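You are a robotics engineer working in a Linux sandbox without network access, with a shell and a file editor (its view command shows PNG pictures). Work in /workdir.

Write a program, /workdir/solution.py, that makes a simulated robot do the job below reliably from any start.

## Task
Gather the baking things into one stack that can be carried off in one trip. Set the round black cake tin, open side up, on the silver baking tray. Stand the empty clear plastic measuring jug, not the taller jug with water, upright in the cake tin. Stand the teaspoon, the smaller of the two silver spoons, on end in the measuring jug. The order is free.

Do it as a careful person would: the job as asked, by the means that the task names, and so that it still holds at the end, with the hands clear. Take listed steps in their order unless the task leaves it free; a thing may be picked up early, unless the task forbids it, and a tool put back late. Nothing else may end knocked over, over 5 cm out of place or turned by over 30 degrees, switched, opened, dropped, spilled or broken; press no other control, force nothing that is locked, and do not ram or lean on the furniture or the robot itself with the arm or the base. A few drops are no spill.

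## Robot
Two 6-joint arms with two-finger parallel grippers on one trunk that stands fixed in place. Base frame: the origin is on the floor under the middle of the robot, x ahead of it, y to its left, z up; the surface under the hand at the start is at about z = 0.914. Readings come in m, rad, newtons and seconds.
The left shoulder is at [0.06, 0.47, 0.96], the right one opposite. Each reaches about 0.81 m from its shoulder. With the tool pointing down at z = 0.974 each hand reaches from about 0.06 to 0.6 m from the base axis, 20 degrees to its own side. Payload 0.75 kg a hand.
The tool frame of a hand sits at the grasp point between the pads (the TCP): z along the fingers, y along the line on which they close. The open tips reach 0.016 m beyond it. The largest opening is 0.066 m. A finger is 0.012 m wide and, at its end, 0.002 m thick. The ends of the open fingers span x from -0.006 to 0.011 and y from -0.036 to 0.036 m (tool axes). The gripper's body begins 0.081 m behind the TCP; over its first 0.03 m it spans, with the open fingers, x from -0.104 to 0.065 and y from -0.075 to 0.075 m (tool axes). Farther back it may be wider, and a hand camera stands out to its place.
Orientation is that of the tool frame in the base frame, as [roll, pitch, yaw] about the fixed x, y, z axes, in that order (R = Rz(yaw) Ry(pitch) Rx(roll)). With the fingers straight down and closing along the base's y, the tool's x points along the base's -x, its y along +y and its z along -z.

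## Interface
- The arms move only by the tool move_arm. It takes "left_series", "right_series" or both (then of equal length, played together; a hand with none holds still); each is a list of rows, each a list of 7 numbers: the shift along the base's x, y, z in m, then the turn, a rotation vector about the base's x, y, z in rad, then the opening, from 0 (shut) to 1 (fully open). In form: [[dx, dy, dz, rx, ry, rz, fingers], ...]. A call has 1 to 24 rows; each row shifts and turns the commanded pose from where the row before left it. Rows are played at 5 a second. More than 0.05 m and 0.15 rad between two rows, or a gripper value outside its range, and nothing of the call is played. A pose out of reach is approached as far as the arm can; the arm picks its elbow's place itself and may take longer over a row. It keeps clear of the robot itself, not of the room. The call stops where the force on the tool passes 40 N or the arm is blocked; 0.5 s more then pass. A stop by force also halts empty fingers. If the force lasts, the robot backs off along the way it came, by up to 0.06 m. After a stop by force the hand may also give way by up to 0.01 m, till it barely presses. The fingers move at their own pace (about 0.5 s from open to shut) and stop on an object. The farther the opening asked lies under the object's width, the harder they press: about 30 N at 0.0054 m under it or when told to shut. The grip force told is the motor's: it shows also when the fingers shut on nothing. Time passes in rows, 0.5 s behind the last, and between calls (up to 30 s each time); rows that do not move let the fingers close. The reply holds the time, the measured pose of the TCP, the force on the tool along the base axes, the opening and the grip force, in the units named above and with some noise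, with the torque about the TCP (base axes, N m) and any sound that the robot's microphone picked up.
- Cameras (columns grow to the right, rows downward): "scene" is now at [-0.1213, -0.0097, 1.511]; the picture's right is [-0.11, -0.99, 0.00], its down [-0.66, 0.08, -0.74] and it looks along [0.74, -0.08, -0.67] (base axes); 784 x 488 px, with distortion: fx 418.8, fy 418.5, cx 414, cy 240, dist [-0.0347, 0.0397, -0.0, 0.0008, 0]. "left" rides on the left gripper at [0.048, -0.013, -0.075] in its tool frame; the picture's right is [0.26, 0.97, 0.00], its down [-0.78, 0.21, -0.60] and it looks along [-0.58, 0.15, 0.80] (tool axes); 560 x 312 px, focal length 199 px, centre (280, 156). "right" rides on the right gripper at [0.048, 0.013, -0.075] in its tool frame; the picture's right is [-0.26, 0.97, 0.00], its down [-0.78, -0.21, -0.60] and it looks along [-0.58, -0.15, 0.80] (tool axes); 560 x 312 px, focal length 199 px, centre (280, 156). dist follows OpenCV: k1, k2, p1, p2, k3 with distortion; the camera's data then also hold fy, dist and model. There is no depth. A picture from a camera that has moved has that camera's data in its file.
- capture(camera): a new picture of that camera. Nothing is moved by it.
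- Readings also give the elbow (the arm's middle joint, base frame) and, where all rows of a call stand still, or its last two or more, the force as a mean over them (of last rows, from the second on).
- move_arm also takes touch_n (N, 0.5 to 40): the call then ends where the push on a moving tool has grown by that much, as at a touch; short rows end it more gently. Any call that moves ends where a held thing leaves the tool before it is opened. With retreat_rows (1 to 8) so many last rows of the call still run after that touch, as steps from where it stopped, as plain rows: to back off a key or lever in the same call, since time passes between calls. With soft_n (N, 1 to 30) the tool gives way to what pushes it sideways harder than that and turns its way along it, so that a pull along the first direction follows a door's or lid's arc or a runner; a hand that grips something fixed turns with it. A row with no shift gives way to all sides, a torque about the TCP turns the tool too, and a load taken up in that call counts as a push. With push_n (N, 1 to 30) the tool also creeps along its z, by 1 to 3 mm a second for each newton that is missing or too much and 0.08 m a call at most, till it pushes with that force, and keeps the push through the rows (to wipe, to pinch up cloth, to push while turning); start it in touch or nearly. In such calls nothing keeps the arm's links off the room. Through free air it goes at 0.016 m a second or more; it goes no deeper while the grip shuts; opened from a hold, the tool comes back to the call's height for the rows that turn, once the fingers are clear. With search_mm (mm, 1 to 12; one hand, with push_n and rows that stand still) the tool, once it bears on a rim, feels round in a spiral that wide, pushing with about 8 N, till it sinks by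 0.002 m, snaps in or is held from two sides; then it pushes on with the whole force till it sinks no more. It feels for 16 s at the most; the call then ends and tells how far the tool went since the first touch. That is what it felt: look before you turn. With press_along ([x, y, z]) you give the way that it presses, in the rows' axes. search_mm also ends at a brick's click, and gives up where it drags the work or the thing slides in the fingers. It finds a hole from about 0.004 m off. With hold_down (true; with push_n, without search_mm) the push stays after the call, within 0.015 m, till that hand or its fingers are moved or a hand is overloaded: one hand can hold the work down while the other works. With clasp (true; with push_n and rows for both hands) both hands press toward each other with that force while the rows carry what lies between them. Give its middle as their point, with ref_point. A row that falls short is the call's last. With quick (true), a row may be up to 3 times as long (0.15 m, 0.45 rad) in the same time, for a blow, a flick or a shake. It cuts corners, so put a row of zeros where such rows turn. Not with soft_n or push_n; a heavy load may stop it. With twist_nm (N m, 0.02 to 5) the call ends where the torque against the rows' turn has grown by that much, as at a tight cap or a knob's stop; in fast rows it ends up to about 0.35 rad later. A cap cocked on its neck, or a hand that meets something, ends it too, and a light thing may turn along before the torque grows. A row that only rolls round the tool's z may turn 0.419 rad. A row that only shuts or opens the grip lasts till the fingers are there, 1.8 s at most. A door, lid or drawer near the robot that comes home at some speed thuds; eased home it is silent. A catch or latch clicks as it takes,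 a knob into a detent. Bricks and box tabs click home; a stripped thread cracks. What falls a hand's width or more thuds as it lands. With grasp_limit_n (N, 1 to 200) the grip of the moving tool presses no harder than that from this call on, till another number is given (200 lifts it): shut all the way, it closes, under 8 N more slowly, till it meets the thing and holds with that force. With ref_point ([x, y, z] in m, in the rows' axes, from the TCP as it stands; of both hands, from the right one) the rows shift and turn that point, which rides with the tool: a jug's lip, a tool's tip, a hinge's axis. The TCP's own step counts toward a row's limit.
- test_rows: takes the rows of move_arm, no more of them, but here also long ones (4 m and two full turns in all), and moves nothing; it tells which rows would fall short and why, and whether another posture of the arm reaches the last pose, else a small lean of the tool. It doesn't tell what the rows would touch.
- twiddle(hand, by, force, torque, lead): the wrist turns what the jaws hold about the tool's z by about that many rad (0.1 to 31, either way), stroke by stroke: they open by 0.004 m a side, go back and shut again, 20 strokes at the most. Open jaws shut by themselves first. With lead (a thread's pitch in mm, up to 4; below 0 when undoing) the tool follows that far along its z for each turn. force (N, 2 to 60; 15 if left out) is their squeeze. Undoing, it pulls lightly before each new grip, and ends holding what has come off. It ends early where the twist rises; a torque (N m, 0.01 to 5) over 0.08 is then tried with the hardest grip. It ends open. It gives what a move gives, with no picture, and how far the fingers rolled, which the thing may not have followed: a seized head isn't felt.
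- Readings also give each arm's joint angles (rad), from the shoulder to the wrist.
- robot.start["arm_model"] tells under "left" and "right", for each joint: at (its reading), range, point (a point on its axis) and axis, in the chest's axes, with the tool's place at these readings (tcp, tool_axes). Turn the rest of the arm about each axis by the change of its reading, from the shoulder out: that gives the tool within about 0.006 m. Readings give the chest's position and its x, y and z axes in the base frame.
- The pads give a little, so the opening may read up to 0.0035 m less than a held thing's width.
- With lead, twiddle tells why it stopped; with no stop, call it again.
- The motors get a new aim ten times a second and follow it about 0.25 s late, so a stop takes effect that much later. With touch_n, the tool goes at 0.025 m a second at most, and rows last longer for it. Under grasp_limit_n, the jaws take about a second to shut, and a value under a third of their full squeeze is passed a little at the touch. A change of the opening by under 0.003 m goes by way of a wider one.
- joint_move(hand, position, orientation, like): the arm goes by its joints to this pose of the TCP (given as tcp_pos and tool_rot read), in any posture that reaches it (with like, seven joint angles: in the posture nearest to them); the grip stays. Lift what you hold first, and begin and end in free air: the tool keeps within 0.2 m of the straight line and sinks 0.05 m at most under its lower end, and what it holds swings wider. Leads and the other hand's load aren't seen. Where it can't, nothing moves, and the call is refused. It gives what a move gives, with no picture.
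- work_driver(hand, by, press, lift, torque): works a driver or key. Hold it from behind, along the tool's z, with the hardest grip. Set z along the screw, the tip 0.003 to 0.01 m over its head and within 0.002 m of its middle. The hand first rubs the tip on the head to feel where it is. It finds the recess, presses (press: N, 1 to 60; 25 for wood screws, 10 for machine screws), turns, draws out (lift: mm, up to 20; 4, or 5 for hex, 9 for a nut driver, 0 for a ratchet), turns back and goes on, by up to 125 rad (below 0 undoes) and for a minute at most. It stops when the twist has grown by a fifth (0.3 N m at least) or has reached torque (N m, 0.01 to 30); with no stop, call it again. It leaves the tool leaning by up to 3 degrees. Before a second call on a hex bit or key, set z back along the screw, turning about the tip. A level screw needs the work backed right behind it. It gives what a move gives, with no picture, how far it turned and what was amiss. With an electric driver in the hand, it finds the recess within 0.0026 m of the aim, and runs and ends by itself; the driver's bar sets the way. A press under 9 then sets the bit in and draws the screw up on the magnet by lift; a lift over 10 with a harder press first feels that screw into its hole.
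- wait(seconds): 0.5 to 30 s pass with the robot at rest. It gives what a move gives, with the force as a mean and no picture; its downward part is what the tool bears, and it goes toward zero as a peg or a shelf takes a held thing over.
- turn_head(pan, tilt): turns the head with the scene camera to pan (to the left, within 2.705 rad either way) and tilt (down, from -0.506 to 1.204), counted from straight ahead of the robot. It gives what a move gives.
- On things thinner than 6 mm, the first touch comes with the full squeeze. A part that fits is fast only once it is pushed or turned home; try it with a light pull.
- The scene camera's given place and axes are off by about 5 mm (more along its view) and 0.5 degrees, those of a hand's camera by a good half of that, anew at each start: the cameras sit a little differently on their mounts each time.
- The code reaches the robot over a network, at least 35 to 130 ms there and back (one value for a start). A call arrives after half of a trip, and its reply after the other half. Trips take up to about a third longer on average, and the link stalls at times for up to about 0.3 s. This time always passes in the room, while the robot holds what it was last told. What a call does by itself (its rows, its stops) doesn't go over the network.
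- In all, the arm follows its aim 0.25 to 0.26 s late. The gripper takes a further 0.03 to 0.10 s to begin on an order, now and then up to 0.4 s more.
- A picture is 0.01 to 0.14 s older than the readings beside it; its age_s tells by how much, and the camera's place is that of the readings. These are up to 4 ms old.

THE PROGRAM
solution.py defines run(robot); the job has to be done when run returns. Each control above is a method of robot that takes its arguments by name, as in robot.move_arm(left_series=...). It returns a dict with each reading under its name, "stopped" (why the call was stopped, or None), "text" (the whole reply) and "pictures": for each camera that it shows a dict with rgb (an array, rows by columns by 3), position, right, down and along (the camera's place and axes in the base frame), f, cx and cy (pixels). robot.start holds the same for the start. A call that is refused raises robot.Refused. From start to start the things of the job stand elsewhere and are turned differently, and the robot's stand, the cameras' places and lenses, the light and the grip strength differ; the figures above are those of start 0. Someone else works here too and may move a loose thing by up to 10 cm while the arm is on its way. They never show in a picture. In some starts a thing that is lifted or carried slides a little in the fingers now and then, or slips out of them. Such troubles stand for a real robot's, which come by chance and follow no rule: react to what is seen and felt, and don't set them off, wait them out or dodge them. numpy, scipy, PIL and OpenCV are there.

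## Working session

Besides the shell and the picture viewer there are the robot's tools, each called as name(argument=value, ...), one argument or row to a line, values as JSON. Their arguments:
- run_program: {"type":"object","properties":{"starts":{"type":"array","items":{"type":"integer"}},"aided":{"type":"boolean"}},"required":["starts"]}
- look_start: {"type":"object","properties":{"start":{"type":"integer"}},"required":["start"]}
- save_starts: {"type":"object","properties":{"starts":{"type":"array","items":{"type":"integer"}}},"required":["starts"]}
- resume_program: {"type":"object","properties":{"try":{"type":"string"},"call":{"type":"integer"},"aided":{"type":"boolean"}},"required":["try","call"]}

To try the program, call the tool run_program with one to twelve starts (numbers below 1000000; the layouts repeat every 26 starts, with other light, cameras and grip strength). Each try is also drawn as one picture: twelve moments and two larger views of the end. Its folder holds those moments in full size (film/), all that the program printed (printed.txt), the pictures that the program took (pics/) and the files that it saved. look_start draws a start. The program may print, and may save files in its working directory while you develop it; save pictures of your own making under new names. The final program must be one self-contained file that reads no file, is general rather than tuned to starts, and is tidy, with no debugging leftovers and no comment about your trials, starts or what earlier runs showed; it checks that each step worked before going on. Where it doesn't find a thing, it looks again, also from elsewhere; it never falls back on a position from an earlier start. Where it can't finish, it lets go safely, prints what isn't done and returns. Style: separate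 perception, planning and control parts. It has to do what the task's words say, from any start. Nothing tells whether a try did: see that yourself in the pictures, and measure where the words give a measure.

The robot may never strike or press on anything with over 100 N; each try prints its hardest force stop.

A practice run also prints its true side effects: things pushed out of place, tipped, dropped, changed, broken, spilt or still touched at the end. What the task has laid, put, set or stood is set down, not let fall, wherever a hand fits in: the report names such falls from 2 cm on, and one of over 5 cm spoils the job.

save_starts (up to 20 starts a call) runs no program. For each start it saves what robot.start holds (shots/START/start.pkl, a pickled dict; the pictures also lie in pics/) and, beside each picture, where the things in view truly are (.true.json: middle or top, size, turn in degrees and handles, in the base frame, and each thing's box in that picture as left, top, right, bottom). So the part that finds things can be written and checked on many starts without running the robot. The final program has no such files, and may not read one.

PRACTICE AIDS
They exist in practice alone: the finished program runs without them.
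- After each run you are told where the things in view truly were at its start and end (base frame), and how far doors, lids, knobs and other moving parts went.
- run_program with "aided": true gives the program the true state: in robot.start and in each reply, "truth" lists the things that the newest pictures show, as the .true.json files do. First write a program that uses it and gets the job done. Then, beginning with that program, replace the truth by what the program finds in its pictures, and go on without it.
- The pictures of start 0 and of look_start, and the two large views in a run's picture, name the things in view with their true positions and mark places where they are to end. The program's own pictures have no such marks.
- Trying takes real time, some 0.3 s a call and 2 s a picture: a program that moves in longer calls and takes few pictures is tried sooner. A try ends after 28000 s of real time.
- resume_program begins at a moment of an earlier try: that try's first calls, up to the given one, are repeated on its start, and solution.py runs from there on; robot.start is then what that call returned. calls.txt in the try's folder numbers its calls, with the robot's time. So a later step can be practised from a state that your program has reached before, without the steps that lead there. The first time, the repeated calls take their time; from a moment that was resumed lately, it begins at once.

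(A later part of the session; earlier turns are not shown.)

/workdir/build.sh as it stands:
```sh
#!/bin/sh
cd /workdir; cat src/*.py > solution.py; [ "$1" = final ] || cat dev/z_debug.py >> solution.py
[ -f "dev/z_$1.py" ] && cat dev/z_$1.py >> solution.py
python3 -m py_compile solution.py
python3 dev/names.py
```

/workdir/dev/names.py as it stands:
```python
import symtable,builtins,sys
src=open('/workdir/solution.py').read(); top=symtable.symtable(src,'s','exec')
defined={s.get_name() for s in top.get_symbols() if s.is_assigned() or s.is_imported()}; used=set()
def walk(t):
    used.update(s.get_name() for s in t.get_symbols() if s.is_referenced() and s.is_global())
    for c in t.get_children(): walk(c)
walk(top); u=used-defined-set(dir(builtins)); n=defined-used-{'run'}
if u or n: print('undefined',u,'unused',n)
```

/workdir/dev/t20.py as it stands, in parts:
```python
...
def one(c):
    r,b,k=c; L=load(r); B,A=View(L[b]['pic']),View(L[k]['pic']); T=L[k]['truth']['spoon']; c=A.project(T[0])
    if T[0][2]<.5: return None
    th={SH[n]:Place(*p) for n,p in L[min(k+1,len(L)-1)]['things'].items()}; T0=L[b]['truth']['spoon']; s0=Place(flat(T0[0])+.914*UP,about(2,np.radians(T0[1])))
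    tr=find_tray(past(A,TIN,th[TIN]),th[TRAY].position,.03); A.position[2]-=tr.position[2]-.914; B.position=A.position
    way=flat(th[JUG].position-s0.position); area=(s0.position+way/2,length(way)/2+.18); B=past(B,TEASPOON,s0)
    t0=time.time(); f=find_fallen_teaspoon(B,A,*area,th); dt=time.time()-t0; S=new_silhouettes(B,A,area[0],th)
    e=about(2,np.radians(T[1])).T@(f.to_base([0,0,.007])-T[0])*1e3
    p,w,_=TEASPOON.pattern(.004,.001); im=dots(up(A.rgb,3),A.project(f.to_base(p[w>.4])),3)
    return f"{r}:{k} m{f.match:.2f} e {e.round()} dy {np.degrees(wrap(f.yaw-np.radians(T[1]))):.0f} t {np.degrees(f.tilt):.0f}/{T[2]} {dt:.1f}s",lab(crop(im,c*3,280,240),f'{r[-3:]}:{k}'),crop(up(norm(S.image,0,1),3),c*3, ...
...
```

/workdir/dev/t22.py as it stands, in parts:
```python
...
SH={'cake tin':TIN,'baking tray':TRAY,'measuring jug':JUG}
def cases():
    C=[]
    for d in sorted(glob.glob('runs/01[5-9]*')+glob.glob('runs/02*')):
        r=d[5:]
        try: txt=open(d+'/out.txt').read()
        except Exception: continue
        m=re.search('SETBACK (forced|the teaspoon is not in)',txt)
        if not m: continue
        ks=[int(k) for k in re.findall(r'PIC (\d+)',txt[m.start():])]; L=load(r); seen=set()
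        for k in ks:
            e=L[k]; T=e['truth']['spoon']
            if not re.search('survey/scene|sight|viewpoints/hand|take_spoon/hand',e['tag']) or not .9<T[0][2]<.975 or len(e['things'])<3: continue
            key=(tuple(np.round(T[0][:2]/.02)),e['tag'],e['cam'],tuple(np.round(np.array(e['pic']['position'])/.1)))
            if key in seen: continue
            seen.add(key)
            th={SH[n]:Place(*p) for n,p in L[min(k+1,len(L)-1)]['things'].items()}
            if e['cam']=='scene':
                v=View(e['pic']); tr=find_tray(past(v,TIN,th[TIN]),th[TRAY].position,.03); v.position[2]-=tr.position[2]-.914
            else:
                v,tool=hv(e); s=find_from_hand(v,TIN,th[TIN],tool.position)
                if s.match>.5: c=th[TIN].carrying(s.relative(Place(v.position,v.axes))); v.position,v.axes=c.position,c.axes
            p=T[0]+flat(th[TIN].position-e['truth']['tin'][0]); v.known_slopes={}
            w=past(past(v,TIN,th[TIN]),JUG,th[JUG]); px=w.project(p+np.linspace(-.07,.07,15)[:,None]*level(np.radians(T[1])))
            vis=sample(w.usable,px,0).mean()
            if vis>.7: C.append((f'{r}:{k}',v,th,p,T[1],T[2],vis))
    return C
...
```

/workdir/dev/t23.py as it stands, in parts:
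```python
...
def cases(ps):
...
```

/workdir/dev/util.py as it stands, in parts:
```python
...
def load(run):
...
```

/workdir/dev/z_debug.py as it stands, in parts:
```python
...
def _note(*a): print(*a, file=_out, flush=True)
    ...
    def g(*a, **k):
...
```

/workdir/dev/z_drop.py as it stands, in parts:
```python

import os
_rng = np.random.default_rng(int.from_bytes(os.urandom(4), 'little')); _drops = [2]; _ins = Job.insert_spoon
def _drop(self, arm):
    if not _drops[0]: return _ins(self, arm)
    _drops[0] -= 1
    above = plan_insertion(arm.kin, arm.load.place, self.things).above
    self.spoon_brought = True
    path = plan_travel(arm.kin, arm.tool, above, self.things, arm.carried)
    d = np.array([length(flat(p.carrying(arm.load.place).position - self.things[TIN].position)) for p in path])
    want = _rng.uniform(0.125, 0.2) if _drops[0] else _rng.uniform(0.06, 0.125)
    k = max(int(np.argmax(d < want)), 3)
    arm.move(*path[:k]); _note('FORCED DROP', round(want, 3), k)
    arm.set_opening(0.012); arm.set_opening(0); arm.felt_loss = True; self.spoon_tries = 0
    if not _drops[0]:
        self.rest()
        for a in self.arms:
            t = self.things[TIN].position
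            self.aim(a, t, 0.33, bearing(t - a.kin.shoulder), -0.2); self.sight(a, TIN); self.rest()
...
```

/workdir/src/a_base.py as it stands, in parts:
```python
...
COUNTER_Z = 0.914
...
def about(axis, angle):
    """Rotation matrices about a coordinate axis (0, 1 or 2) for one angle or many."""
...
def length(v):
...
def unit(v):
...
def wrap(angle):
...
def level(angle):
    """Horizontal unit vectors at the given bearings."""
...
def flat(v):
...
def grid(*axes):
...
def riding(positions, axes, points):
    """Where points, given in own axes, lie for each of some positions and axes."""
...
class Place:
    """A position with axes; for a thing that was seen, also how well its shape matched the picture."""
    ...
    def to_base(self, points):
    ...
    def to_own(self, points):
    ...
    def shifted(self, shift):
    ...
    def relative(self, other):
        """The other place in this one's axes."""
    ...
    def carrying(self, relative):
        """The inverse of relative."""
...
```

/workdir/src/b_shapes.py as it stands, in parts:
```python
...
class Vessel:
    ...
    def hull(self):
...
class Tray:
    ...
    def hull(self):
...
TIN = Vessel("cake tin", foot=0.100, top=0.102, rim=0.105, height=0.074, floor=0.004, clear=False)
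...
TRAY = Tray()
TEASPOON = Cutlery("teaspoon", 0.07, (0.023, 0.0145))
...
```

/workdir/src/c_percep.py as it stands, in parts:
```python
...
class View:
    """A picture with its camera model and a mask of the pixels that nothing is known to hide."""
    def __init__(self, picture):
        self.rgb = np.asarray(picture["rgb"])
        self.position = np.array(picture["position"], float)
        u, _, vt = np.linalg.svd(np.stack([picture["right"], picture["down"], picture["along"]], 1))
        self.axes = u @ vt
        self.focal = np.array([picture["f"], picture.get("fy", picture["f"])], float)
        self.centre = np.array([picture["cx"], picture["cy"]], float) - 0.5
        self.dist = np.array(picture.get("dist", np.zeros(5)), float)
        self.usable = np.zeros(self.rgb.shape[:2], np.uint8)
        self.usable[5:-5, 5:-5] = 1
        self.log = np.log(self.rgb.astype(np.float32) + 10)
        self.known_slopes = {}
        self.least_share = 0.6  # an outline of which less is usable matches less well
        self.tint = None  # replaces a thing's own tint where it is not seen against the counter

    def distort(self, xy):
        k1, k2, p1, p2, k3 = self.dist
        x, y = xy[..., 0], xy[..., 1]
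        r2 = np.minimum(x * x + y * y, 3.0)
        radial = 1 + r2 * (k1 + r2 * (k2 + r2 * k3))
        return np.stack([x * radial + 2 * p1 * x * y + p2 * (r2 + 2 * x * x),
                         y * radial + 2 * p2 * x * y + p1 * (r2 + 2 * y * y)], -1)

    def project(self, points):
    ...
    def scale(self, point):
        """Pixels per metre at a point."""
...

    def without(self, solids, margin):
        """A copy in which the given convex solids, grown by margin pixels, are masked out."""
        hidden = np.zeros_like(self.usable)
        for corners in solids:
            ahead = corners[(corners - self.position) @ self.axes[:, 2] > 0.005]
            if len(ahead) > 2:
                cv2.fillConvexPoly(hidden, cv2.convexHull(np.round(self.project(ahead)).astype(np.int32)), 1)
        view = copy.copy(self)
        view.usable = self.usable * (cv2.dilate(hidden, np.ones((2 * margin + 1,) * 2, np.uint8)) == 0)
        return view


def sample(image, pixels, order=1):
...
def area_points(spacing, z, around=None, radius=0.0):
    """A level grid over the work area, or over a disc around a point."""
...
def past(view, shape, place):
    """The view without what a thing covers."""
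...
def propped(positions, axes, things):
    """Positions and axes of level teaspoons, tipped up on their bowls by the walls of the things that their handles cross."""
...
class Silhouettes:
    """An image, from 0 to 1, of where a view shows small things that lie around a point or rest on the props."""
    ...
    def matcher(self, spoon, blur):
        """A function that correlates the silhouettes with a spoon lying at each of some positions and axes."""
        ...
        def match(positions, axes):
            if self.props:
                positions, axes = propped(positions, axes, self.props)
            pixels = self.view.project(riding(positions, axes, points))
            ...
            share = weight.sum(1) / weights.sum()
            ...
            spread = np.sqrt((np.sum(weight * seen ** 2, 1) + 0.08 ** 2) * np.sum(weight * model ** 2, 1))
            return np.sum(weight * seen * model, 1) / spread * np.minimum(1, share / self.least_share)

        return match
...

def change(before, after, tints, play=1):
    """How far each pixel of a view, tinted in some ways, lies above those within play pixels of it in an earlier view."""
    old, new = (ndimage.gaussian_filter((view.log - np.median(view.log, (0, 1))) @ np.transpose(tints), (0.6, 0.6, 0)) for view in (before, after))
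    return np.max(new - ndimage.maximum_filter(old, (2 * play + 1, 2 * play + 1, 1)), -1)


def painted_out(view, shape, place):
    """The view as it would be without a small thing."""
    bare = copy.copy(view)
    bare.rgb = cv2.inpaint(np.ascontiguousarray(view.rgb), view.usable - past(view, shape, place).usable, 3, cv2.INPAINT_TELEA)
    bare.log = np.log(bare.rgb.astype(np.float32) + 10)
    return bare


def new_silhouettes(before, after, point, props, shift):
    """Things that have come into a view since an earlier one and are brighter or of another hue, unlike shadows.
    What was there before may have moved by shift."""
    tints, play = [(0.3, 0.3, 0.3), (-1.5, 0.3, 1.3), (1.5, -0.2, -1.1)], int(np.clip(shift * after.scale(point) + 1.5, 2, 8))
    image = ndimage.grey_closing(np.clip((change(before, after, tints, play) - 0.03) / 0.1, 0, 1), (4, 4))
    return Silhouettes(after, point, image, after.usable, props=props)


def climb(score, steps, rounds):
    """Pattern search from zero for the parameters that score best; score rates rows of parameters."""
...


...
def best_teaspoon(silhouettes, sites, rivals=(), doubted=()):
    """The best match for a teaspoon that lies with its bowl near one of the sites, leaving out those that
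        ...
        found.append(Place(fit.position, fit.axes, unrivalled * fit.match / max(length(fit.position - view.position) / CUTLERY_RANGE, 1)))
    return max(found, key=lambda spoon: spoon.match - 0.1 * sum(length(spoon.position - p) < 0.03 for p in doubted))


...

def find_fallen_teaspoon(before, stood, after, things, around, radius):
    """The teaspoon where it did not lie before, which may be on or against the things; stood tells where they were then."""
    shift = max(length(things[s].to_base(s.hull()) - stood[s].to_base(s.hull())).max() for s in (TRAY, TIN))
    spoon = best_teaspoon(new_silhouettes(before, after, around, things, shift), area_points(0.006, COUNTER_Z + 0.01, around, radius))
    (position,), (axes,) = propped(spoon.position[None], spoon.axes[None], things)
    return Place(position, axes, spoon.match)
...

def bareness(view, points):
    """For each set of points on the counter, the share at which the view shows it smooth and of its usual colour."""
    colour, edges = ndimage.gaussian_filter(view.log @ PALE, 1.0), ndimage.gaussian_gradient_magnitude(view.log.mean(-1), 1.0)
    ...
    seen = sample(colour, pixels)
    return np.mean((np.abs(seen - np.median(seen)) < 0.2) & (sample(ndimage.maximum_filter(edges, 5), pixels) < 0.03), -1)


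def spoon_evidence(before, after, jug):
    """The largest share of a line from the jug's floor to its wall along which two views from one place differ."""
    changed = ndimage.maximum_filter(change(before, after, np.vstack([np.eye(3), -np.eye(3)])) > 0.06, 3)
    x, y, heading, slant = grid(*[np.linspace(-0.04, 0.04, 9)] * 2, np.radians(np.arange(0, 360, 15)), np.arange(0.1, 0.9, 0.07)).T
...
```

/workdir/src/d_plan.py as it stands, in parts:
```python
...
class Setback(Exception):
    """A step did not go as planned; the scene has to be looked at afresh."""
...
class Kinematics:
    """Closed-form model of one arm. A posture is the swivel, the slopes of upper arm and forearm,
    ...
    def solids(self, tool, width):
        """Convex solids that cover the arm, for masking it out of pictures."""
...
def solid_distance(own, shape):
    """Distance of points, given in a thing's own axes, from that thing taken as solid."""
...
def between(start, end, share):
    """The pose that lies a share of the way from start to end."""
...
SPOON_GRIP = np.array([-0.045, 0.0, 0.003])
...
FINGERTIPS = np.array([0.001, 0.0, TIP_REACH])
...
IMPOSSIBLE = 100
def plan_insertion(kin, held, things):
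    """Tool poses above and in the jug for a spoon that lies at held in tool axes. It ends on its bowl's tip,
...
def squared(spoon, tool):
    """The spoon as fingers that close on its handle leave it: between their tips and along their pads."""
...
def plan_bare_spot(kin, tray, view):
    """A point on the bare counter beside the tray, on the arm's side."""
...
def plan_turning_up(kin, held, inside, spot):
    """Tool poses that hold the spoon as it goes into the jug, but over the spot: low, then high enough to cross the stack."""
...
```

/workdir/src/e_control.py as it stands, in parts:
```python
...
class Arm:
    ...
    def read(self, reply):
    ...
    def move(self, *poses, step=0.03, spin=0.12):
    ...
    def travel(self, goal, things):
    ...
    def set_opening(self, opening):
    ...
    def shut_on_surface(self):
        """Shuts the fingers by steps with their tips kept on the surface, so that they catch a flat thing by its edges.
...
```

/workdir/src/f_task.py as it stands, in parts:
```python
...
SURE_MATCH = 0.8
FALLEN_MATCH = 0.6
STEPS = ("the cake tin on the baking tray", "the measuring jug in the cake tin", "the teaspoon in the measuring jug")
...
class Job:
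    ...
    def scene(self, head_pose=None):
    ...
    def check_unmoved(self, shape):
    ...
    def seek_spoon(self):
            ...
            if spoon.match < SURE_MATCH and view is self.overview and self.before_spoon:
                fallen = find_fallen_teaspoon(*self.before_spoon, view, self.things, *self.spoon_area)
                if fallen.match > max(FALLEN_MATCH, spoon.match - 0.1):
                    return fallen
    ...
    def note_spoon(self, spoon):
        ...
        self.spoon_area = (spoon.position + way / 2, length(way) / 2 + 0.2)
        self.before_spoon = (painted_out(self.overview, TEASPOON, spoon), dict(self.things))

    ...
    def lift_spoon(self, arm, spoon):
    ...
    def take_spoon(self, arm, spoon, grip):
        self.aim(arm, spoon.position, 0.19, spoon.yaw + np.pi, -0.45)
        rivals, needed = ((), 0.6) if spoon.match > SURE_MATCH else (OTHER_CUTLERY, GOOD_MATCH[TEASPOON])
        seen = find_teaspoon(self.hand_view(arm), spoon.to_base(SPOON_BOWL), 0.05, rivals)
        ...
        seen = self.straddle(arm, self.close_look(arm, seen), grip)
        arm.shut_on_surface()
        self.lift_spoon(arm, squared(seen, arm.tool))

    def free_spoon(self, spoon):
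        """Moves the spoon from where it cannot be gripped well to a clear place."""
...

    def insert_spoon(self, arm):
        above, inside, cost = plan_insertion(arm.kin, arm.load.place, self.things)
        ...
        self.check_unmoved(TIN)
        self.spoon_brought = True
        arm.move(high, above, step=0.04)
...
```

View /workdir/dev/v.png

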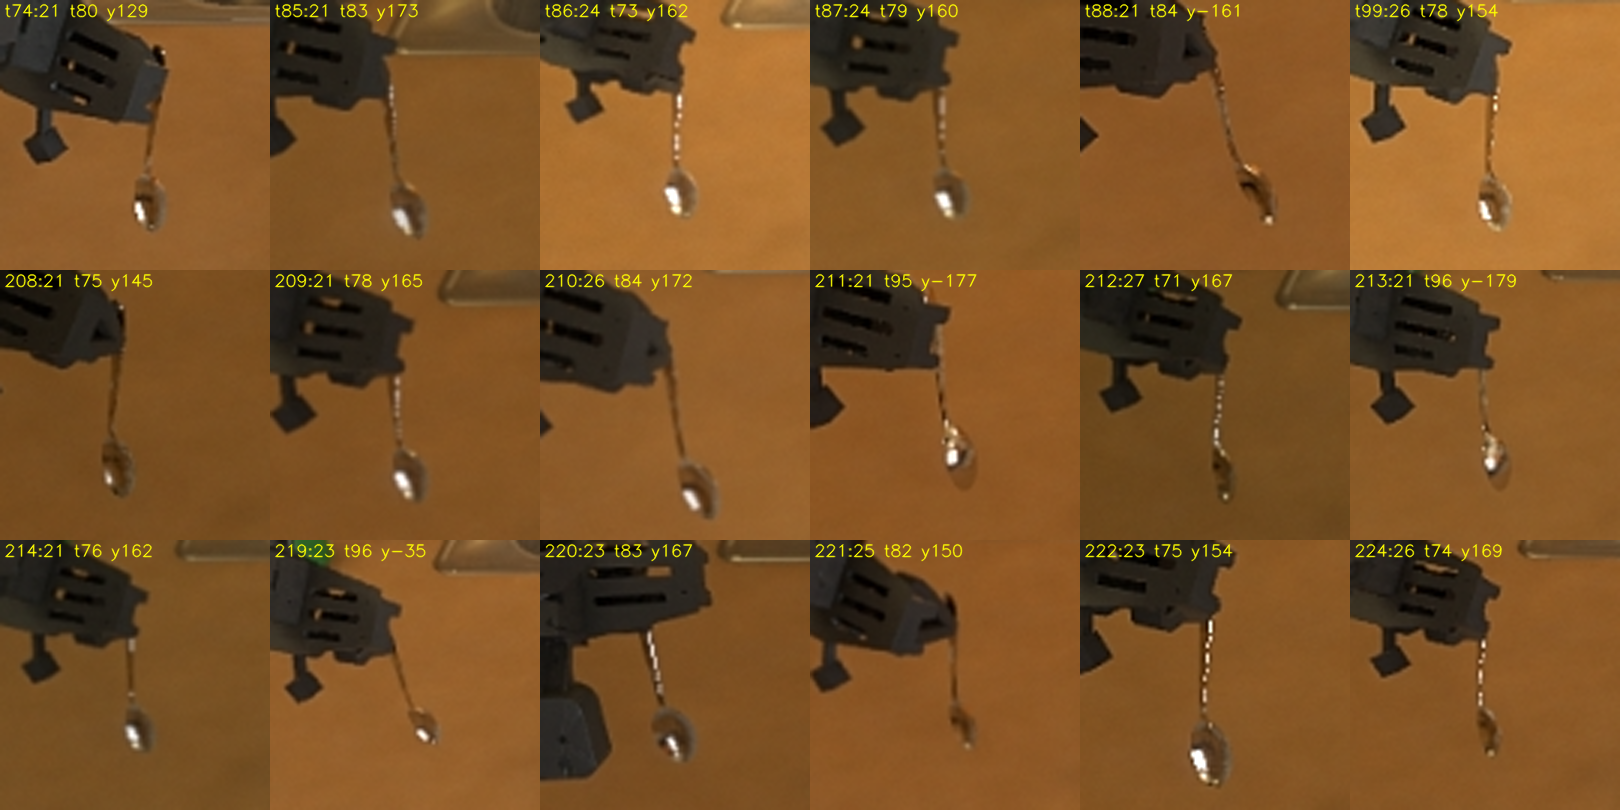

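```bash
cd /workdir && python3 - <<'EOF'
from dev.ed import *
sub('c_percep.py','def bareness(view','''def find_hanging_teaspoon(before, after, expected, pivot):
    """The teaspoon in the fingers, where it may have swung about the pivot, a point in its own axes."""
    image = np.clip(change(before, after, ANY_TINT) / 0.12 - 0.3, 0, 1)
    match = Silhouettes(after, expected.position, image, after.usable, 0.3).matcher(TEASPOON, 0.002)
    across = np.linalg.svd((expected.position - after.position)[None])[2][1:]
    x = grid(*[np.linspace(-0.021, 0.021, 29)] * 2, np.arange(-0.12, 0.7, 0.04))
    axes = expected.axes @ about(1, x[:, 2])
    positions = expected.to_base(pivot) - axes @ pivot
    scores = match(positions + x[:, :2] @ across, axes) - (length(x[:, :2]) / 0.07) ** 2
    best = np.argmax(scores)
    return Place(positions[best], axes[best], scores[best])


def bareness(view''')
sub('c_percep.py','change(before, after, np.vstack([np.eye(3), -np.eye(3)]))','change(before, after, ANY_TINT)')
sub('c_percep.py','def change(before','ANY_TINT = np.vstack([np.eye(3), -np.eye(3)])\n\n\ndef change(before')
EOF
cat > dev/t24.py <<'EOF'
from dev.t23 import *
import time
st=pickle.load(open('shots/0/start.pkl','rb')); K=Kinematics(st,'left'); ims=[]
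for n,e,d in cases(sys.argv[1:]):
    L=load(d[5:]); k=int(n.split(':')[1]); b=[x for x in L[:k] if 'survey' in x['tag']][-1]
    E=pickle.load(open(d+'/ev.pkl','rb')); g=[x for x in E if 'shut_on' in x['tag'] and x['n']<e['n']][-1]
    t=Place(g['pos'],Rotation.from_euler('xyz',g['rot']).as_matrix()); a=about(2,np.radians(g['truth']['spoon'][1])); held=t.relative(squared(Place(t.to_base(FINGERTIPS)-a@SPOON_GRIP,a),t))
    pos,ax,se,te,w=e['arms']['left']; o=[]
    for tool in (Place(pos-se,ax@te.T),):
        v=View(e['pic']).without(K.solids(tool,w),5); ex=tool.carrying(held); t0=time.time(); f=find_hanging_teaspoon(View(b['pic']),v,ex,SPOON_GRIP)
        o.append(f"exp {np.degrees(ex.tilt):.0f} fit {np.degrees(f.tilt):.0f} m{f.match:.2f} {time.time()-t0:.1f}s")
    print(n,'true',e['truth']['spoon'][2],round(e['truth']['spoon'][1]),f'w{w*1e3:.0f}',*o)
EOF
OMP_NUM_THREADS=1 python3 -m dev.t24 024 027
```

```text
t74:21 true 80 129 w8 exp 80 fit 73 m0.92 6.4s
t85:21 true 83 173 w8 exp 80 fit 74 m0.77 4.8s
t86:24 true 73 162 w8 exp 73 fit 66 m0.80 3.6s
t87:24 true 79 160 w8 exp 78 fit 71 m0.86 3.6s
t88:21 true 84 -161 w8 exp 81 fit 85 m0.90 4.3s
t99:26 true 78 154 w8 exp 78 fit 75 m0.85 4.7s
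208:21 true 75 145 w7 exp 75 fit 70 m0.92 4.5s
209:21 true 78 165 w8 exp 77 fit 70 m0.85 4.5s
210:26 true 84 172 w8 exp 81 fit 81 m0.90 5.4s
211:21 true 95 -177 w1 exp 79 fit 79 m0.92 6.0s
212:27 true 71 167 w7 exp 73 fit 66 m0.82 5.4s
213:21 true 96 -179 w2 exp 77 fit 70 m0.90 5.0s
214:21 true 76 162 w8 exp 76 fit 69 m0.85 4.7s
219:23 true 96 -35 w8 exp 78 fit 94 m0.84 5.9s
220:23 true 83 167 w8 exp 80 fit 74 m0.93 6.4s
221:25 true 82 150 w8 exp 80 fit 80 m0.90 5.6s
222:23 true 75 154 w8 exp 73 fit 67 m0.85 6.1s
224:26 true 74 169 w7 exp 74 fit 74 m0.89 5.1s
```

```bash
cd /workdir && python3 - <<'EOF'
from dev.ed import *
sub('c_percep.py','x = grid(*[np.linspace(-0.021, 0.021, 29)] * 2, np.arange(-0.12, 0.7, 0.04))','x = grid(*[np.linspace(-0.021, 0.021, 19)] * 2, np.arange(0, 0.7, 0.06))')
sub('c_percep.py','.matcher(TEASPOON, 0.002)','.matcher(TEASPOON, 0.0025)')
between('f_task.py','    def insert_spoon','        self.spoon_brought = True','''    def plan_into_jug(self, arm):
        insertion = plan_insertion(arm.kin, arm.load.place, self.things)
        if insertion.cost >= IMPOSSIBLE:
            raise Setback("the teaspoon cannot be put into the jug with this grip")
        return insertion

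    def check_hang(self, arm):
        """Measures how the spoon hangs from the fingers now."""
        hanging = find_hanging_teaspoon(self.before_spoon[0], self.scene(), arm.tool.carrying(arm.load.place), SPOON_GRIP)
        if hanging.match > FAIR_MATCH:
            arm.load = arm.load._replace(place=arm.tool.relative(hanging))
        elif not arm.holding:
            raise Setback("the teaspoon does not show in the hand")

    def insert_spoon(self, arm):
        spot = plan_bare_spot(arm.kin, self.things[TRAY], self.before_spoon[0])
        low, high = plan_turning_up(arm.kin, arm.load.place, self.plan_into_jug(arm).inside, spot)
        arm.travel(low, self.things)
        self.check_unmoved(TIN)
        self.check_hang(arm)
        above, inside, _ = self.plan_into_jug(arm)
''')
sub('f_task.py','FALLEN_MATCH = 0.6','FAIR_MATCH = 0.6')
sub('f_task.py','max(FALLEN_MATCH,','max(FAIR_MATCH,')
sub('f_task.py','((), 0.6) if spoon','((), FAIR_MATCH) if spoon')
EOF
./build.sh; OMP_NUM_THREADS=1 python3 -m dev.t24 024 027
```

```text
undefined set() unused {'sys'}
t74:21 true 80 129 w8 exp 80 fit 80 m0.86 2.0s
t85:21 true 83 173 w8 exp 80 fit 80 m0.75 1.5s
t86:24 true 73 162 w8 exp 73 fit 73 m0.77 1.2s
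t87:24 true 79 160 w8 exp 78 fit 78 m0.81 1.6s
t88:21 true 84 -161 w8 exp 81 fit 84 m0.90 1.8s
t99:26 true 78 154 w8 exp 78 fit 78 m0.84 1.1s
208:21 true 75 145 w7 exp 75 fit 75 m0.88 1.0s
209:21 true 78 165 w8 exp 77 fit 77 m0.82 0.8s
210:26 true 84 172 w8 exp 81 fit 81 m0.89 1.3s
211:21 true 95 -177 w1 exp 79 fit 79 m0.93 1.1s
212:27 true 71 167 w7 exp 73 fit 73 m0.78 1.2s
213:21 true 96 -179 w2 exp 77 fit 77 m0.89 1.0s
214:21 true 76 162 w8 exp 76 fit 76 m0.84 0.9s
219:23 true 96 -35 w8 exp 78 fit 91 m0.85 0.9s
220:23 true 83 167 w8 exp 80 fit 80 m0.90 0.9s
221:25 true 82 150 w8 exp 80 fit 80 m0.88 1.0s
222:23 true 75 154 w8 exp 73 fit 73 m0.78 1.4s
224:26 true 74 169 w7 exp 74 fit 74 m0.89 1.1s
```

```bash
cd /workdir && sed -i 's/if vis>.7/if vis>.45/' dev/t22.py && OMP_NUM_THREADS=2 python3 -m dev.t22 && cat > dev/t25.py <<'EOF'
"""edge based fallen spoon finder"""
from dev.t22 import *
import time
from multiprocessing import Pool
def outline_pts():
    a=np.linspace(-2.7,2.7,18); bowl=np.stack([.047+.023*np.cos(a),.0145*np.sin(a),np.full_like(a,.009)],-1); bt=unit(np.stack([-.023*np.sin(a),.0145*np.cos(a),0*a],-1))
    x,s=grid(np.linspace(-.068,.02,14),[-1,1]).T; z=np.interp(x,[-0.07,-0.05,0.012,0.028],[0.003,0.002,0.012,0.007])
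    h=np.stack([x,s*np.interp(x,[-.05,.01],[.004,.0026]),z],-1); ht=np.tile([1,0,.1],(len(x),1))
    return np.vstack([bowl,h]),np.vstack([bt,ht]),len(a)
P,T,NB=outline_pts()
EPS=float(sys.argv[1]) if len(sys.argv)>1 else .03
class Edges:
    def __init__(s,view,point,props):
        s.view,s.props,s.scale=view,props,view.scale(point); s.usable=view.usable
        im=view.log@np.array([(.33,.33,.33),(-1,0,1)],np.float32).T
        g=ndimage.gaussian_filter(im,(.7,.7,0),order=(0,1,0))+1j*ndimage.gaussian_filter(im,(.7,.7,0),order=(1,0,0))
        s.J=ndimage.gaussian_filter((g*g).sum(-1),.7); s.E=ndimage.gaussian_filter((abs(g)**2).sum(-1),.7)
        mag=np.sqrt(s.E).astype(np.float32); L=int(.09*s.scale); bg=np.zeros_like(mag); md=cv2.dilate(mag,np.ones((3,3),np.uint8))
        for end in np.round(L*level(np.radians(np.arange(0,180,1.5)))[:,:2]).astype(int):
            line=cv2.line(np.zeros((2*L+1,)*2,np.uint8),(L-end).tolist(),(L+end).tolist(),1)
            bg=np.maximum(bg,cv2.dilate(cv2.erode(md,line,borderValue=0),line[::-1,::-1]))
        s.F=s.J/(s.E+EPS**2+1.5*bg**2); s.image=s.E/(s.E+.06**2+1.5*bg**2)
    def matcher(s,spoon,blur):
        F=ndimage.gaussian_filter(s.F*s.usable,blur*s.scale*.6)
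        def match(pos,ax):
            pos,ax=propped(pos,ax,s.props); px=s.view.project(riding(pos,ax,P)); t=unit(s.view.project(riding(pos,ax,P+1e-3*T))-px+1e-9)@[1,1j]
            a=-(sample(F.real,px)*(t*t).real+sample(F.imag,px)*(t*t).imag)
            parts=np.stack([a[:,:NB].mean(1),a[:,NB:NB+14].mean(1),a[:,NB+14:].mean(1)],1).clip(.01)
            return np.exp(np.log(parts)@[.5,.25,.25])
        return match
def one(c):
    n,d,th,p,y,t=c; v=View.__new__(View); v.__dict__.update(d); th={SH[k]:Place(*q) for k,q in th.items()}
    v=v.without([th[TIN].to_base(TIN.hull())],1); c=th[TIN].position+[0,.12,0]; t0=time.time()
    S=Edges(v,p,th); sites=area_points(.006,COUNTER_Z+.01,c,.33); sites=sites[sites[:,0]>.2]; f=best_teaspoon(S,sites); dt=time.time()-t0
    o=best_teaspoon(S,sites[length(flat(sites-p))>.11])
    (q,),(A,)=propped(f.position[None],f.axes[None],th); g=Place(q,A); e=about(2,np.radians(y)).T@(g.to_base([0,0,.007])-p)*1e3
    return f"{n:16} m{f.match:.2f} other {o.match:.2f} e {e.round().astype(int)} dy {np.degrees(wrap(f.yaw-np.radians(y))):.0f} t {np.degrees(g.tilt):.0f}/{t}"
if __name__=='__main__':
    C=pickle.load(open('dev/fallen.pkl','rb'))
    def near(c):
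        tr=Place(*c[2]['baking tray']); return solid_distance(tr.to_own(c[3]+np.linspace(-.07,.07,9)[:,None]*level(np.radians(c[4]))),TRAY).min()<.03
    print('\n'.join(Pool(2).map(one,[c for c in C if near(c)])))
EOF
time OMP_NUM_THREADS=1 python3 -m dev.t25
```

```text
49
020_start63:20   m0.63 other 0.60 e [2 0 2] dy 1 t 0/18
020_start65:32   m0.37 other 0.37 e [-115  291   -8] dy 47 t 0/7
021_start66:22   m0.48 other 0.48 e [-349 -125    5] dy 144 t 13/15
021_start66:24   m0.49 other 0.49 e [-160 -344    5] dy -174 t 13/12
021_start66:25   m0.37 other 0.27 e [6 0 4] dy 2 t 12/12
021_start68:23   m0.57 other 0.57 e [-353 -183   -9] dy 130 t 0/12
021_start68:25   m0.57 other 0.57 e [-360 -170   -9] dy 127 t 0/12
021_start68:28   m0.59 other 0.59 e [-352 -188   -9] dy 131 t 0/12
021_start70:110  m0.62 other 0.56 e [11  1  3] dy -2 t 11/12
022_start81:28   m0.54 other 0.54 e [ 128 -234    2] dy -111 t 0/18
022_start81:29   m0.42 other 0.42 e [ 274 -198    2] dy 129 t 0/18
023_start78:24   m0.53 other 0.52 e [ 6  2 -1] dy 9 t 0/175
023_start78:25   m0.53 other 0.50 e [13  3 -1] dy 6 t 0/175
023_start78:31   m0.69 other 0.69 e [173 241   2] dy -148 t 0/18
023_start78:33   m0.56 other 0.58 e [188 227  15] dy 23 t 13/18
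023_start78:34   m0.51 other 0.44 e [ 1 -8  2] dy 3 t 0/18
023_start78:35   m0.49 other 0.41 e [11 14  2] dy 5 t 0/18
023_start79:24   m0.54 other 0.53 e [-314   98   -7] dy 94 t 0/11
023_start79:25   m0.39 other 0.39 e [114 294  -7] dy -71 t 0/11
023_start80:38   m0.47 other 0.40 e [ 35 -69  -2] dy 49 t 0/5
023_start82:28   m0.43 other 0.45 e [ 65 319  -7] dy 17 t 0/8
023_start82:29   m0.33 other 0.23 e [ 6 -5  6] dy 6 t 13/8
023_start82:35   m0.76 other 0.76 e [ -56 -356   15] dy 32 t 13/13
023_start82:37   m0.66 other 0.46 e [ 2 -1  2] dy 0 t 0/13
023_start82:38   m0.69 other 0.50 e [-8  7  2] dy 4 t 0/13
023_start82:39   m0.70 other 0.38 e [-18 -13  10] dy 1 t 8/13
023_start84:24   m0.60 other 0.60 e [ 365 -164    1] dy -96 t 0/176
real	0m48.442s
user	1m5.069s
sys	0m0.805s
```

```bash
cd /workdir && python3 - <<'EOF'
from dev.ed import *
f='/workdir/dev/t20.py'
sub(f,"B=past(B,TEASPOON,s0)","B=painted_out(B,TEASPOON,s0.shifted(flat(th[TIN].position-L[k]['truth']['tin'][0])))")
sub(f,"find_fallen_teaspoon(B,A,*area,th)","find_fallen_teaspoon(B,th,A,th,*area)")
sub(f,"new_silhouettes(B,A,area[0],th)","new_silhouettes(B,A,area[0],th,0)")
EOF
OMP_NUM_THREADS=1 python3 -m dev.t20 020_start65 021_start70 023_start79 023_start82 023_start84 023_start80
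```

```text
020_start65:28 m0.85 e [8. 8. 2.] dy -3 t 0/18 1.9s
020_start65:32 m0.83 e [ 6. -4.  5.] dy 4 t 13/7 2.0s
021_start70:20 m0.70 e [ -1. -10.  -3.] dy 8 t 43/52 2.3s
023_start79:24 m0.69 e [ 5.  7. 17.] dy -11 t 25/11 2.1s
023_start82:28 m0.81 e [-8. -6.  6.] dy 6 t 13/8 2.0s
023_start82:37 m0.88 e [6. 5. 2.] dy 1 t 0/13 2.1s
023_start84:24 m0.64 e [48. -6. 11.] dy 170 t 10/176 1.9s
023_start80:33 m0.42 e [ 362. -151.   -2.] dy 82 t 0/5 2.5s
```

View /workdir/dev/v.png

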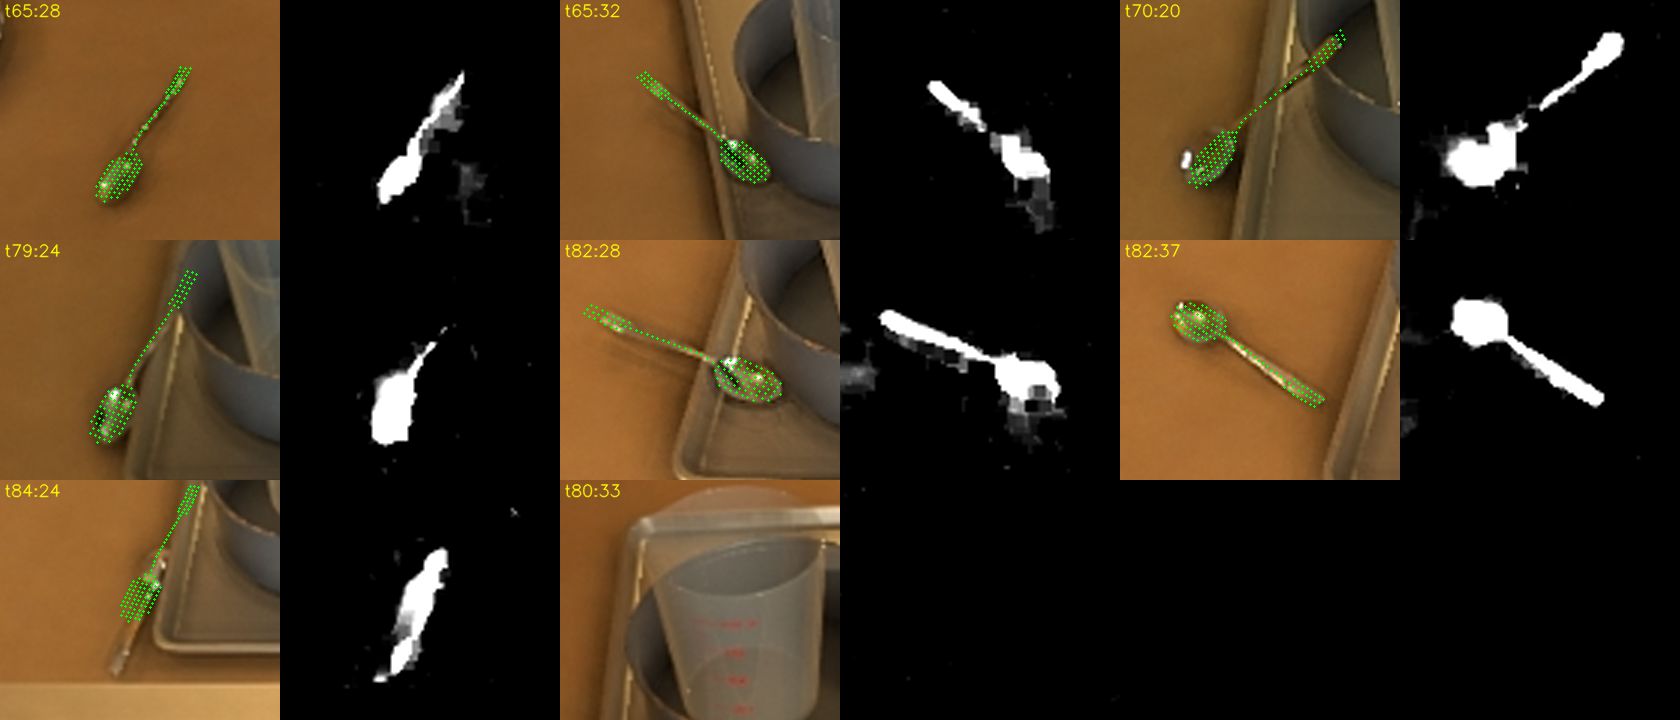

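```bash
cd /workdir && python3 - <<'EOF'
from dev.ed import *
between('c_percep.py','def painted_out','def climb','''def painted_out(view, shape, place):
    """The view as it would be without a small thing."""
    covered = view.usable - view.without([place.to_base(shape.hull())], 6).usable
    return view.showing(cv2.inpaint(view.rgb, covered, 3, cv2.INPAINT_TELEA))


def new_silhouettes(before, after, point, props, shift):
    """Small things that have come into a view since an earlier one and are brighter or of another hue, unlike shadows.
    What was there before may have moved by shift."""
    tints, play = [(0.3, 0.3, 0.3), (-1.5, 0.3, 1.3), (1.5, -0.2, -1.1)], int(np.clip(shift * after.scale(point) + 1.5, 1, 8))
    rise = np.minimum(change(before, after, tints, play), change(after.showing(cv2.medianBlur(after.rgb, 31)), after, tints))
    return Silhouettes(after, point, ndimage.grey_closing(np.clip(rise / 0.1 - 0.3, 0, 1), (4, 4)), after.usable, props=props)


''')
sub('c_percep.py','''    def without(self, solids, margin):''','''    def showing(self, rgb):
        """A copy with another picture."""
        view = copy.copy(self)
        view.set_picture(rgb)
        return view

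    def without(self, solids, margin):''')
sub('c_percep.py','''        self.rgb = np.asarray(picture["rgb"])
''','''        self.set_picture(picture["rgb"])
''')
sub('c_percep.py','''        self.log = np.log(self.rgb.astype(np.float32) + 10)
        self.known_slopes = {}
''','')
sub('c_percep.py','''    def distort(self, xy):''','''    def set_picture(self, rgb):
        self.rgb = np.ascontiguousarray(rgb, np.uint8)
        self.log = np.log(self.rgb.astype(np.float32) + 10)
        self.known_slopes = {}

    def distort(self, xy):''')
sub('c_percep.py','def find_fallen_teaspoon(before, stood, after, things, around, radius):','def find_fallen_teaspoon(before, stood, after, things, around, radius, doubted):')
sub('c_percep.py','''    spoon = best_teaspoon(new_silhouettes(before, after, around, things, shift), area_points(0.006, COUNTER_Z + 0.01, around, radius))
''','''    sites = area_points(0.006, COUNTER_Z + 0.01, around, radius)
    spoon = best_teaspoon(new_silhouettes(before, after, around, things, shift), sites, doubted=doubted)
''')
sub('f_task.py','view, self.things, *self.spoon_area)','view, self.things, *self.spoon_area, self.no_spoon_at)')
sub('f_task.py','''        if not arm.holding:
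            raise Setback("the teaspoon was not gripped")''','''        if not arm.holding:
            self.no_spoon_at.append(spoon.position)
            raise Setback("the teaspoon was not gripped")''')
sub('c_percep.py','sum(length(spoon.position - p) < 0.03 for','sum(length(flat(spoon.position - p)) < 0.03 for')
sub('/workdir/dev/t20.py',"A,th,*area)","A,th,*area,())")
EOF
OMP_NUM_THREADS=1 python3 -m dev.t20 019 020 021 022 023 027
```

```text
019_start30:22 m0.77 e [-3.  3.  2.] dy -1 t 0/18 1.3s
019_start48:25 m0.88 e [4. 3. 2.] dy -1 t 0/5 1.1s
019_start48:29 m0.77 e [4. 3. 2.] dy -0 t 0/0 1.3s
020_start63:20 m0.89 e [3. 2. 2.] dy 1 t 0/18 1.1s
020_start65:28 m0.89 e [8. 8. 2.] dy -3 t 0/18 1.0s
020_start65:32 m0.83 e [ 3. -4.  5.] dy 5 t 13/7 1.0s
021_start66:22 m0.85 e [-4.  7.  5.] dy -4 t 13/15 1.0s
021_start68:23 m0.89 e [-9. 10.  4.] dy -3 t 13/12 1.5s
021_start70:20 m0.64 e [ -1. -10.  -3.] dy 7 t 43/52 1.1s
022_start81:28 m0.86 e [-2.  1.  2.] dy 1 t 0/18 1.1s
022_start81:35 m0.44 e [ 10.  61. -20.] dy -28 t 64/71 1.3s
023_start78:24 m0.84 e [14.  3.  8.] dy 2 t 9/175 1.7s
023_start78:33 m0.77 e [-5. -5.  2.] dy -2 t 0/18 1.7s
023_start79:24 m0.73 e [17. 17. 30.] dy -27 t 43/11 1.2s
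023_start80:33 m0.46 e [408. -97.  -2.] dy -152 t 0/5 1.7s
023_start82:28 m0.84 e [-9. -5.  6.] dy 6 t 13/8 1.7s
023_start82:37 m0.89 e [6. 5. 2.] dy 2 t 0/13 1.7s
023_start84:24 m0.68 e [-120.  -25.    1.] dy 66 t 0/176 1.0s
027_start224:21 m0.74 e [-4. -5.  2.] dy -0 t 0/18 1.1s
```

```bash
cd /workdir && OMP_NUM_THREADS=1 python3 -m dev.t20 023_start84 023_start79 021_start70 >/dev/null
```

```text
(no output)
```

View /workdir/dev/v.png

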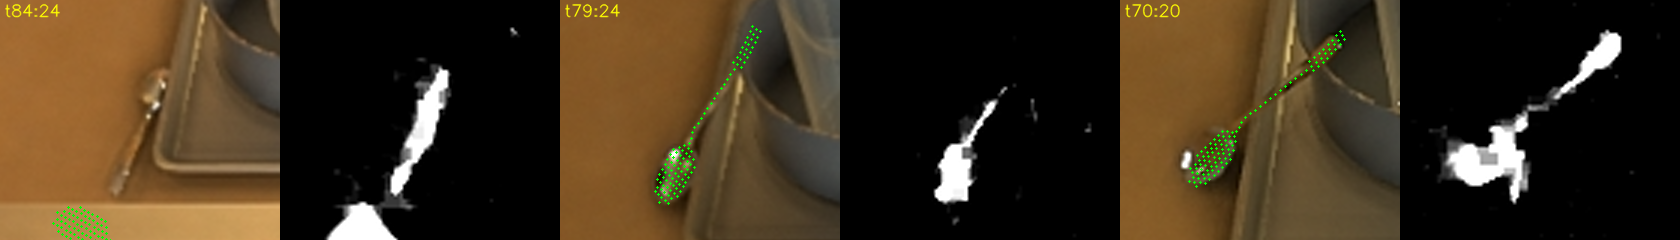

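```bash
cd /workdir && python3 - <<'EOF'
from dev.ed import *
between('c_percep.py','def change(before','def climb','''def change(before, after, tints, play=1):
    """How far each pixel of a log picture, tinted in some ways, lies above those within play pixels of it in another."""
    old, new = (ndimage.gaussian_filter((log - np.median(log, (0, 1))) @ np.transpose(tints), (0.6, 0.6, 0)) for log in (before, after))
    return np.max(new - ndimage.maximum_filter(old, (2 * play + 1, 2 * play + 1, 1)), -1)


def new_silhouettes(before, after, point, props, shift):
    """Small things that have come into a view since an earlier one and are brighter or of another hue, unlike shadows.
    What was there before may have moved by shift."""
    tints, play = [(0.3, 0.3, 0.3), (-1.5, 0.3, 1.3), (1.5, -0.2, -1.1)], int(np.clip(shift * after.scale(point) + 1.5, 2, 8))
    surroundings = np.log(cv2.medianBlur(after.rgb, 31) + 10.0)
    rise = np.minimum(change(before.log, after.log, tints, play), 2 * change(surroundings, after.log, tints))
    return Silhouettes(after, point, ndimage.grey_closing(np.clip(rise / 0.1 - 0.3, 0, 1), (4, 4)), after.usable, props=props)


''')
between('c_percep.py','    def showing','    def without','')
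between('c_percep.py','    def set_picture','    def distort','')
sub('c_percep.py','''        self.set_picture(picture["rgb"])
''','''        self.rgb = np.ascontiguousarray(picture["rgb"], np.uint8)
        self.log = np.log(self.rgb.astype(np.float32) + 10)
        self.known_slopes = {}
''')
s=open('src/c_percep.py').read().replace('change(before, after, ANY_TINT)','change(before.log, after.log, ANY_TINT)'); open('src/c_percep.py','w').write(s)
sub('c_percep.py','''    return np.mean((np.abs(seen - np.median(seen)) < 0.2) & (sample(ndimage.maximum_filter(edges, 5), pixels) < 0.03), -1)
''','''    bare = (np.abs(seen - np.median(seen)) < 0.2) & (sample(ndimage.maximum_filter(edges, 5), pixels) < 0.03)
    return np.mean(bare | (sample(view.usable, pixels, 0) == 0), -1)
''')
sub('c_percep.py','the share at which the view shows it smooth and of its usual colour','the share at which the view shows nothing but smooth wood')
sub('f_task.py','painted_out(self.overview','past(self.overview')
sub('c_percep.py','''            return np.sum(weight * seen * model, 1) / spread * np.minimum(1, share / self.least_share)
''','''            return np.sum(weight * seen * model, 1) / spread * np.minimum(1, share / self.least_share)
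''')
sub('/workdir/dev/t20.py',"painted_out(","past(")
EOF
./build.sh; OMP_NUM_THREADS=1 python3 -m dev.t20 019 020 021 022 023 027 | awk '{printf "%s; ", $0}' | sed 's/ [0-9.]*s;/;/g; s/_start/:/g'
```

```text
undefined set() unused {'sys'}
019:30:22 m0.75 e [-4.  2.  2.] dy -2 t 0/18; 019:48:25 m0.81 e [2. 4. 2.] dy -2 t 0/5; 019:48:29 m0.50 e [87. 31. 13.] dy -146 t 11/0; 020:63:20 m0.88 e [3. 2. 2.] dy 1 t 0/18; 020:65:28 m0.90 e [8. 8. 2.] dy -2 t 0/18; 020:65:32 m0.84 e [ 5. -4.  5.] dy 4 t 13/7; 021:66:22 m0.84 e [-3.  7.  5.] dy -4 t 13/15; 021:68:23 m0.90 e [-9. 10.  4.] dy -4 t 13/12; 021:70:20 m0.64 e [ -6. -12.  -1.] dy 4 t 46/52; 022:81:28 m0.88 e [-2.  1.  2.] dy 1 t 0/18; 022:81:35 m0.63 e [-264.   49.  -68.] dy 57 t 0/71; 023:78:24 m0.84 e [14.  2.  8.] dy 3 t 9/175; 023:78:33 m0.77 e [-6. -5.  2.] dy -3 t 0/18; 023:79:24 m0.74 e [16. 16. 30.] dy -24 t 41/11; 023:80:33 m0.49 e [320. -87.  -2.] dy 13 t 0/5; 023:82:28 m0.82 e [-8. -6.  6.] dy 6 t 13/8; 023:82:37 m0.84 e [6. 5. 2.] dy 1 t 0/13; 023:84:24 m0.70 e [-15.  -0.   1.] dy -1 t 0/176; 027:224:21 m0.67 e [-6. -7.  2.] dy 1 t 0/18; 
```

```bash
cd /workdir && sed -i 's/2 \* change(surroundings, after.log, tints))/2 * change(surroundings, after.log, tints) - 0.03)/' src/c_percep.py && OMP_NUM_THREADS=1 python3 -m dev.t20 021_start70 022 023_start8 027 | awk '{printf "%s; ", $0}' | sed 's/ [0-9.]*s;/;/g; s/_start/:/g'
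```

```text
021:70:20 m0.64 e [ -5. -11.  -1.] dy 4 t 46/52; 022:81:28 m0.88 e [-2.  1.  2.] dy 1 t 0/18; 022:81:35 m0.50 e [-261.   50.  -68.] dy 54 t 0/71; 023:80:33 m0.33 e [385. -80.  -2.] dy -180 t 0/5; 023:82:28 m0.83 e [-8. -6.  6.] dy 6 t 13/8; 023:82:37 m0.87 e [6. 5. 2.] dy 1 t 0/13; 023:84:24 m0.71 e [-16.  -1.   1.] dy -1 t 0/176; 027:224:21 m0.67 e [-6. -7.  2.] dy 1 t 0/18; 
```

```bash
cd /workdir && python3 - <<'EOF'
from dev.ed import *
sub('f_task.py','''            self.no_spoon_at.append(spoon.position)
            raise Setback("the teaspoon was not gripped")''','''            raise Setback("the teaspoon was not gripped")''')
sub('f_task.py','''        arm.shut_on_surface()
        self.lift_spoon(arm, spoon)
''','''        arm.shut_on_surface()
        self.no_spoon_at.append(spoon.position)
        self.lift_spoon(arm, spoon)
''')
open('/workdir/dev/z_drop.py','w').write('''

import os
_rng = np.random.default_rng(int.from_bytes(os.urandom(4), 'little')); _drops = [2]; _ins = Job.insert_spoon
def _drop(self, arm):
    if not _drops[0]: return _ins(self, arm)
    _drops[0] -= 1
    above, inside, _ = self.plan_into_jug(arm)
    low, high = plan_turning_up(arm.kin, arm.load.place, inside, plan_bare_spot(arm.kin, self.things[TRAY], self.before_spoon[0]))
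    arm.travel(low, self.things); self.spoon_brought = True
    share = _rng.uniform(0.1, 0.6) if _drops[0] else _rng.uniform(0.5, 0.85)
    arm.move(high, between(high, above, share), step=0.04); _note('FORCED DROP', round(share, 2))
    arm.set_opening(0.012); arm.set_opening(0); arm.felt_loss = True; self.spoon_tries = 0
    raise Setback('forced drop')
Job.insert_spoon = _drop
MAX_ROUNDS = 10
''')
EOF
./build.sh drop
```

```text
undefined set() unused {'sys'}
```

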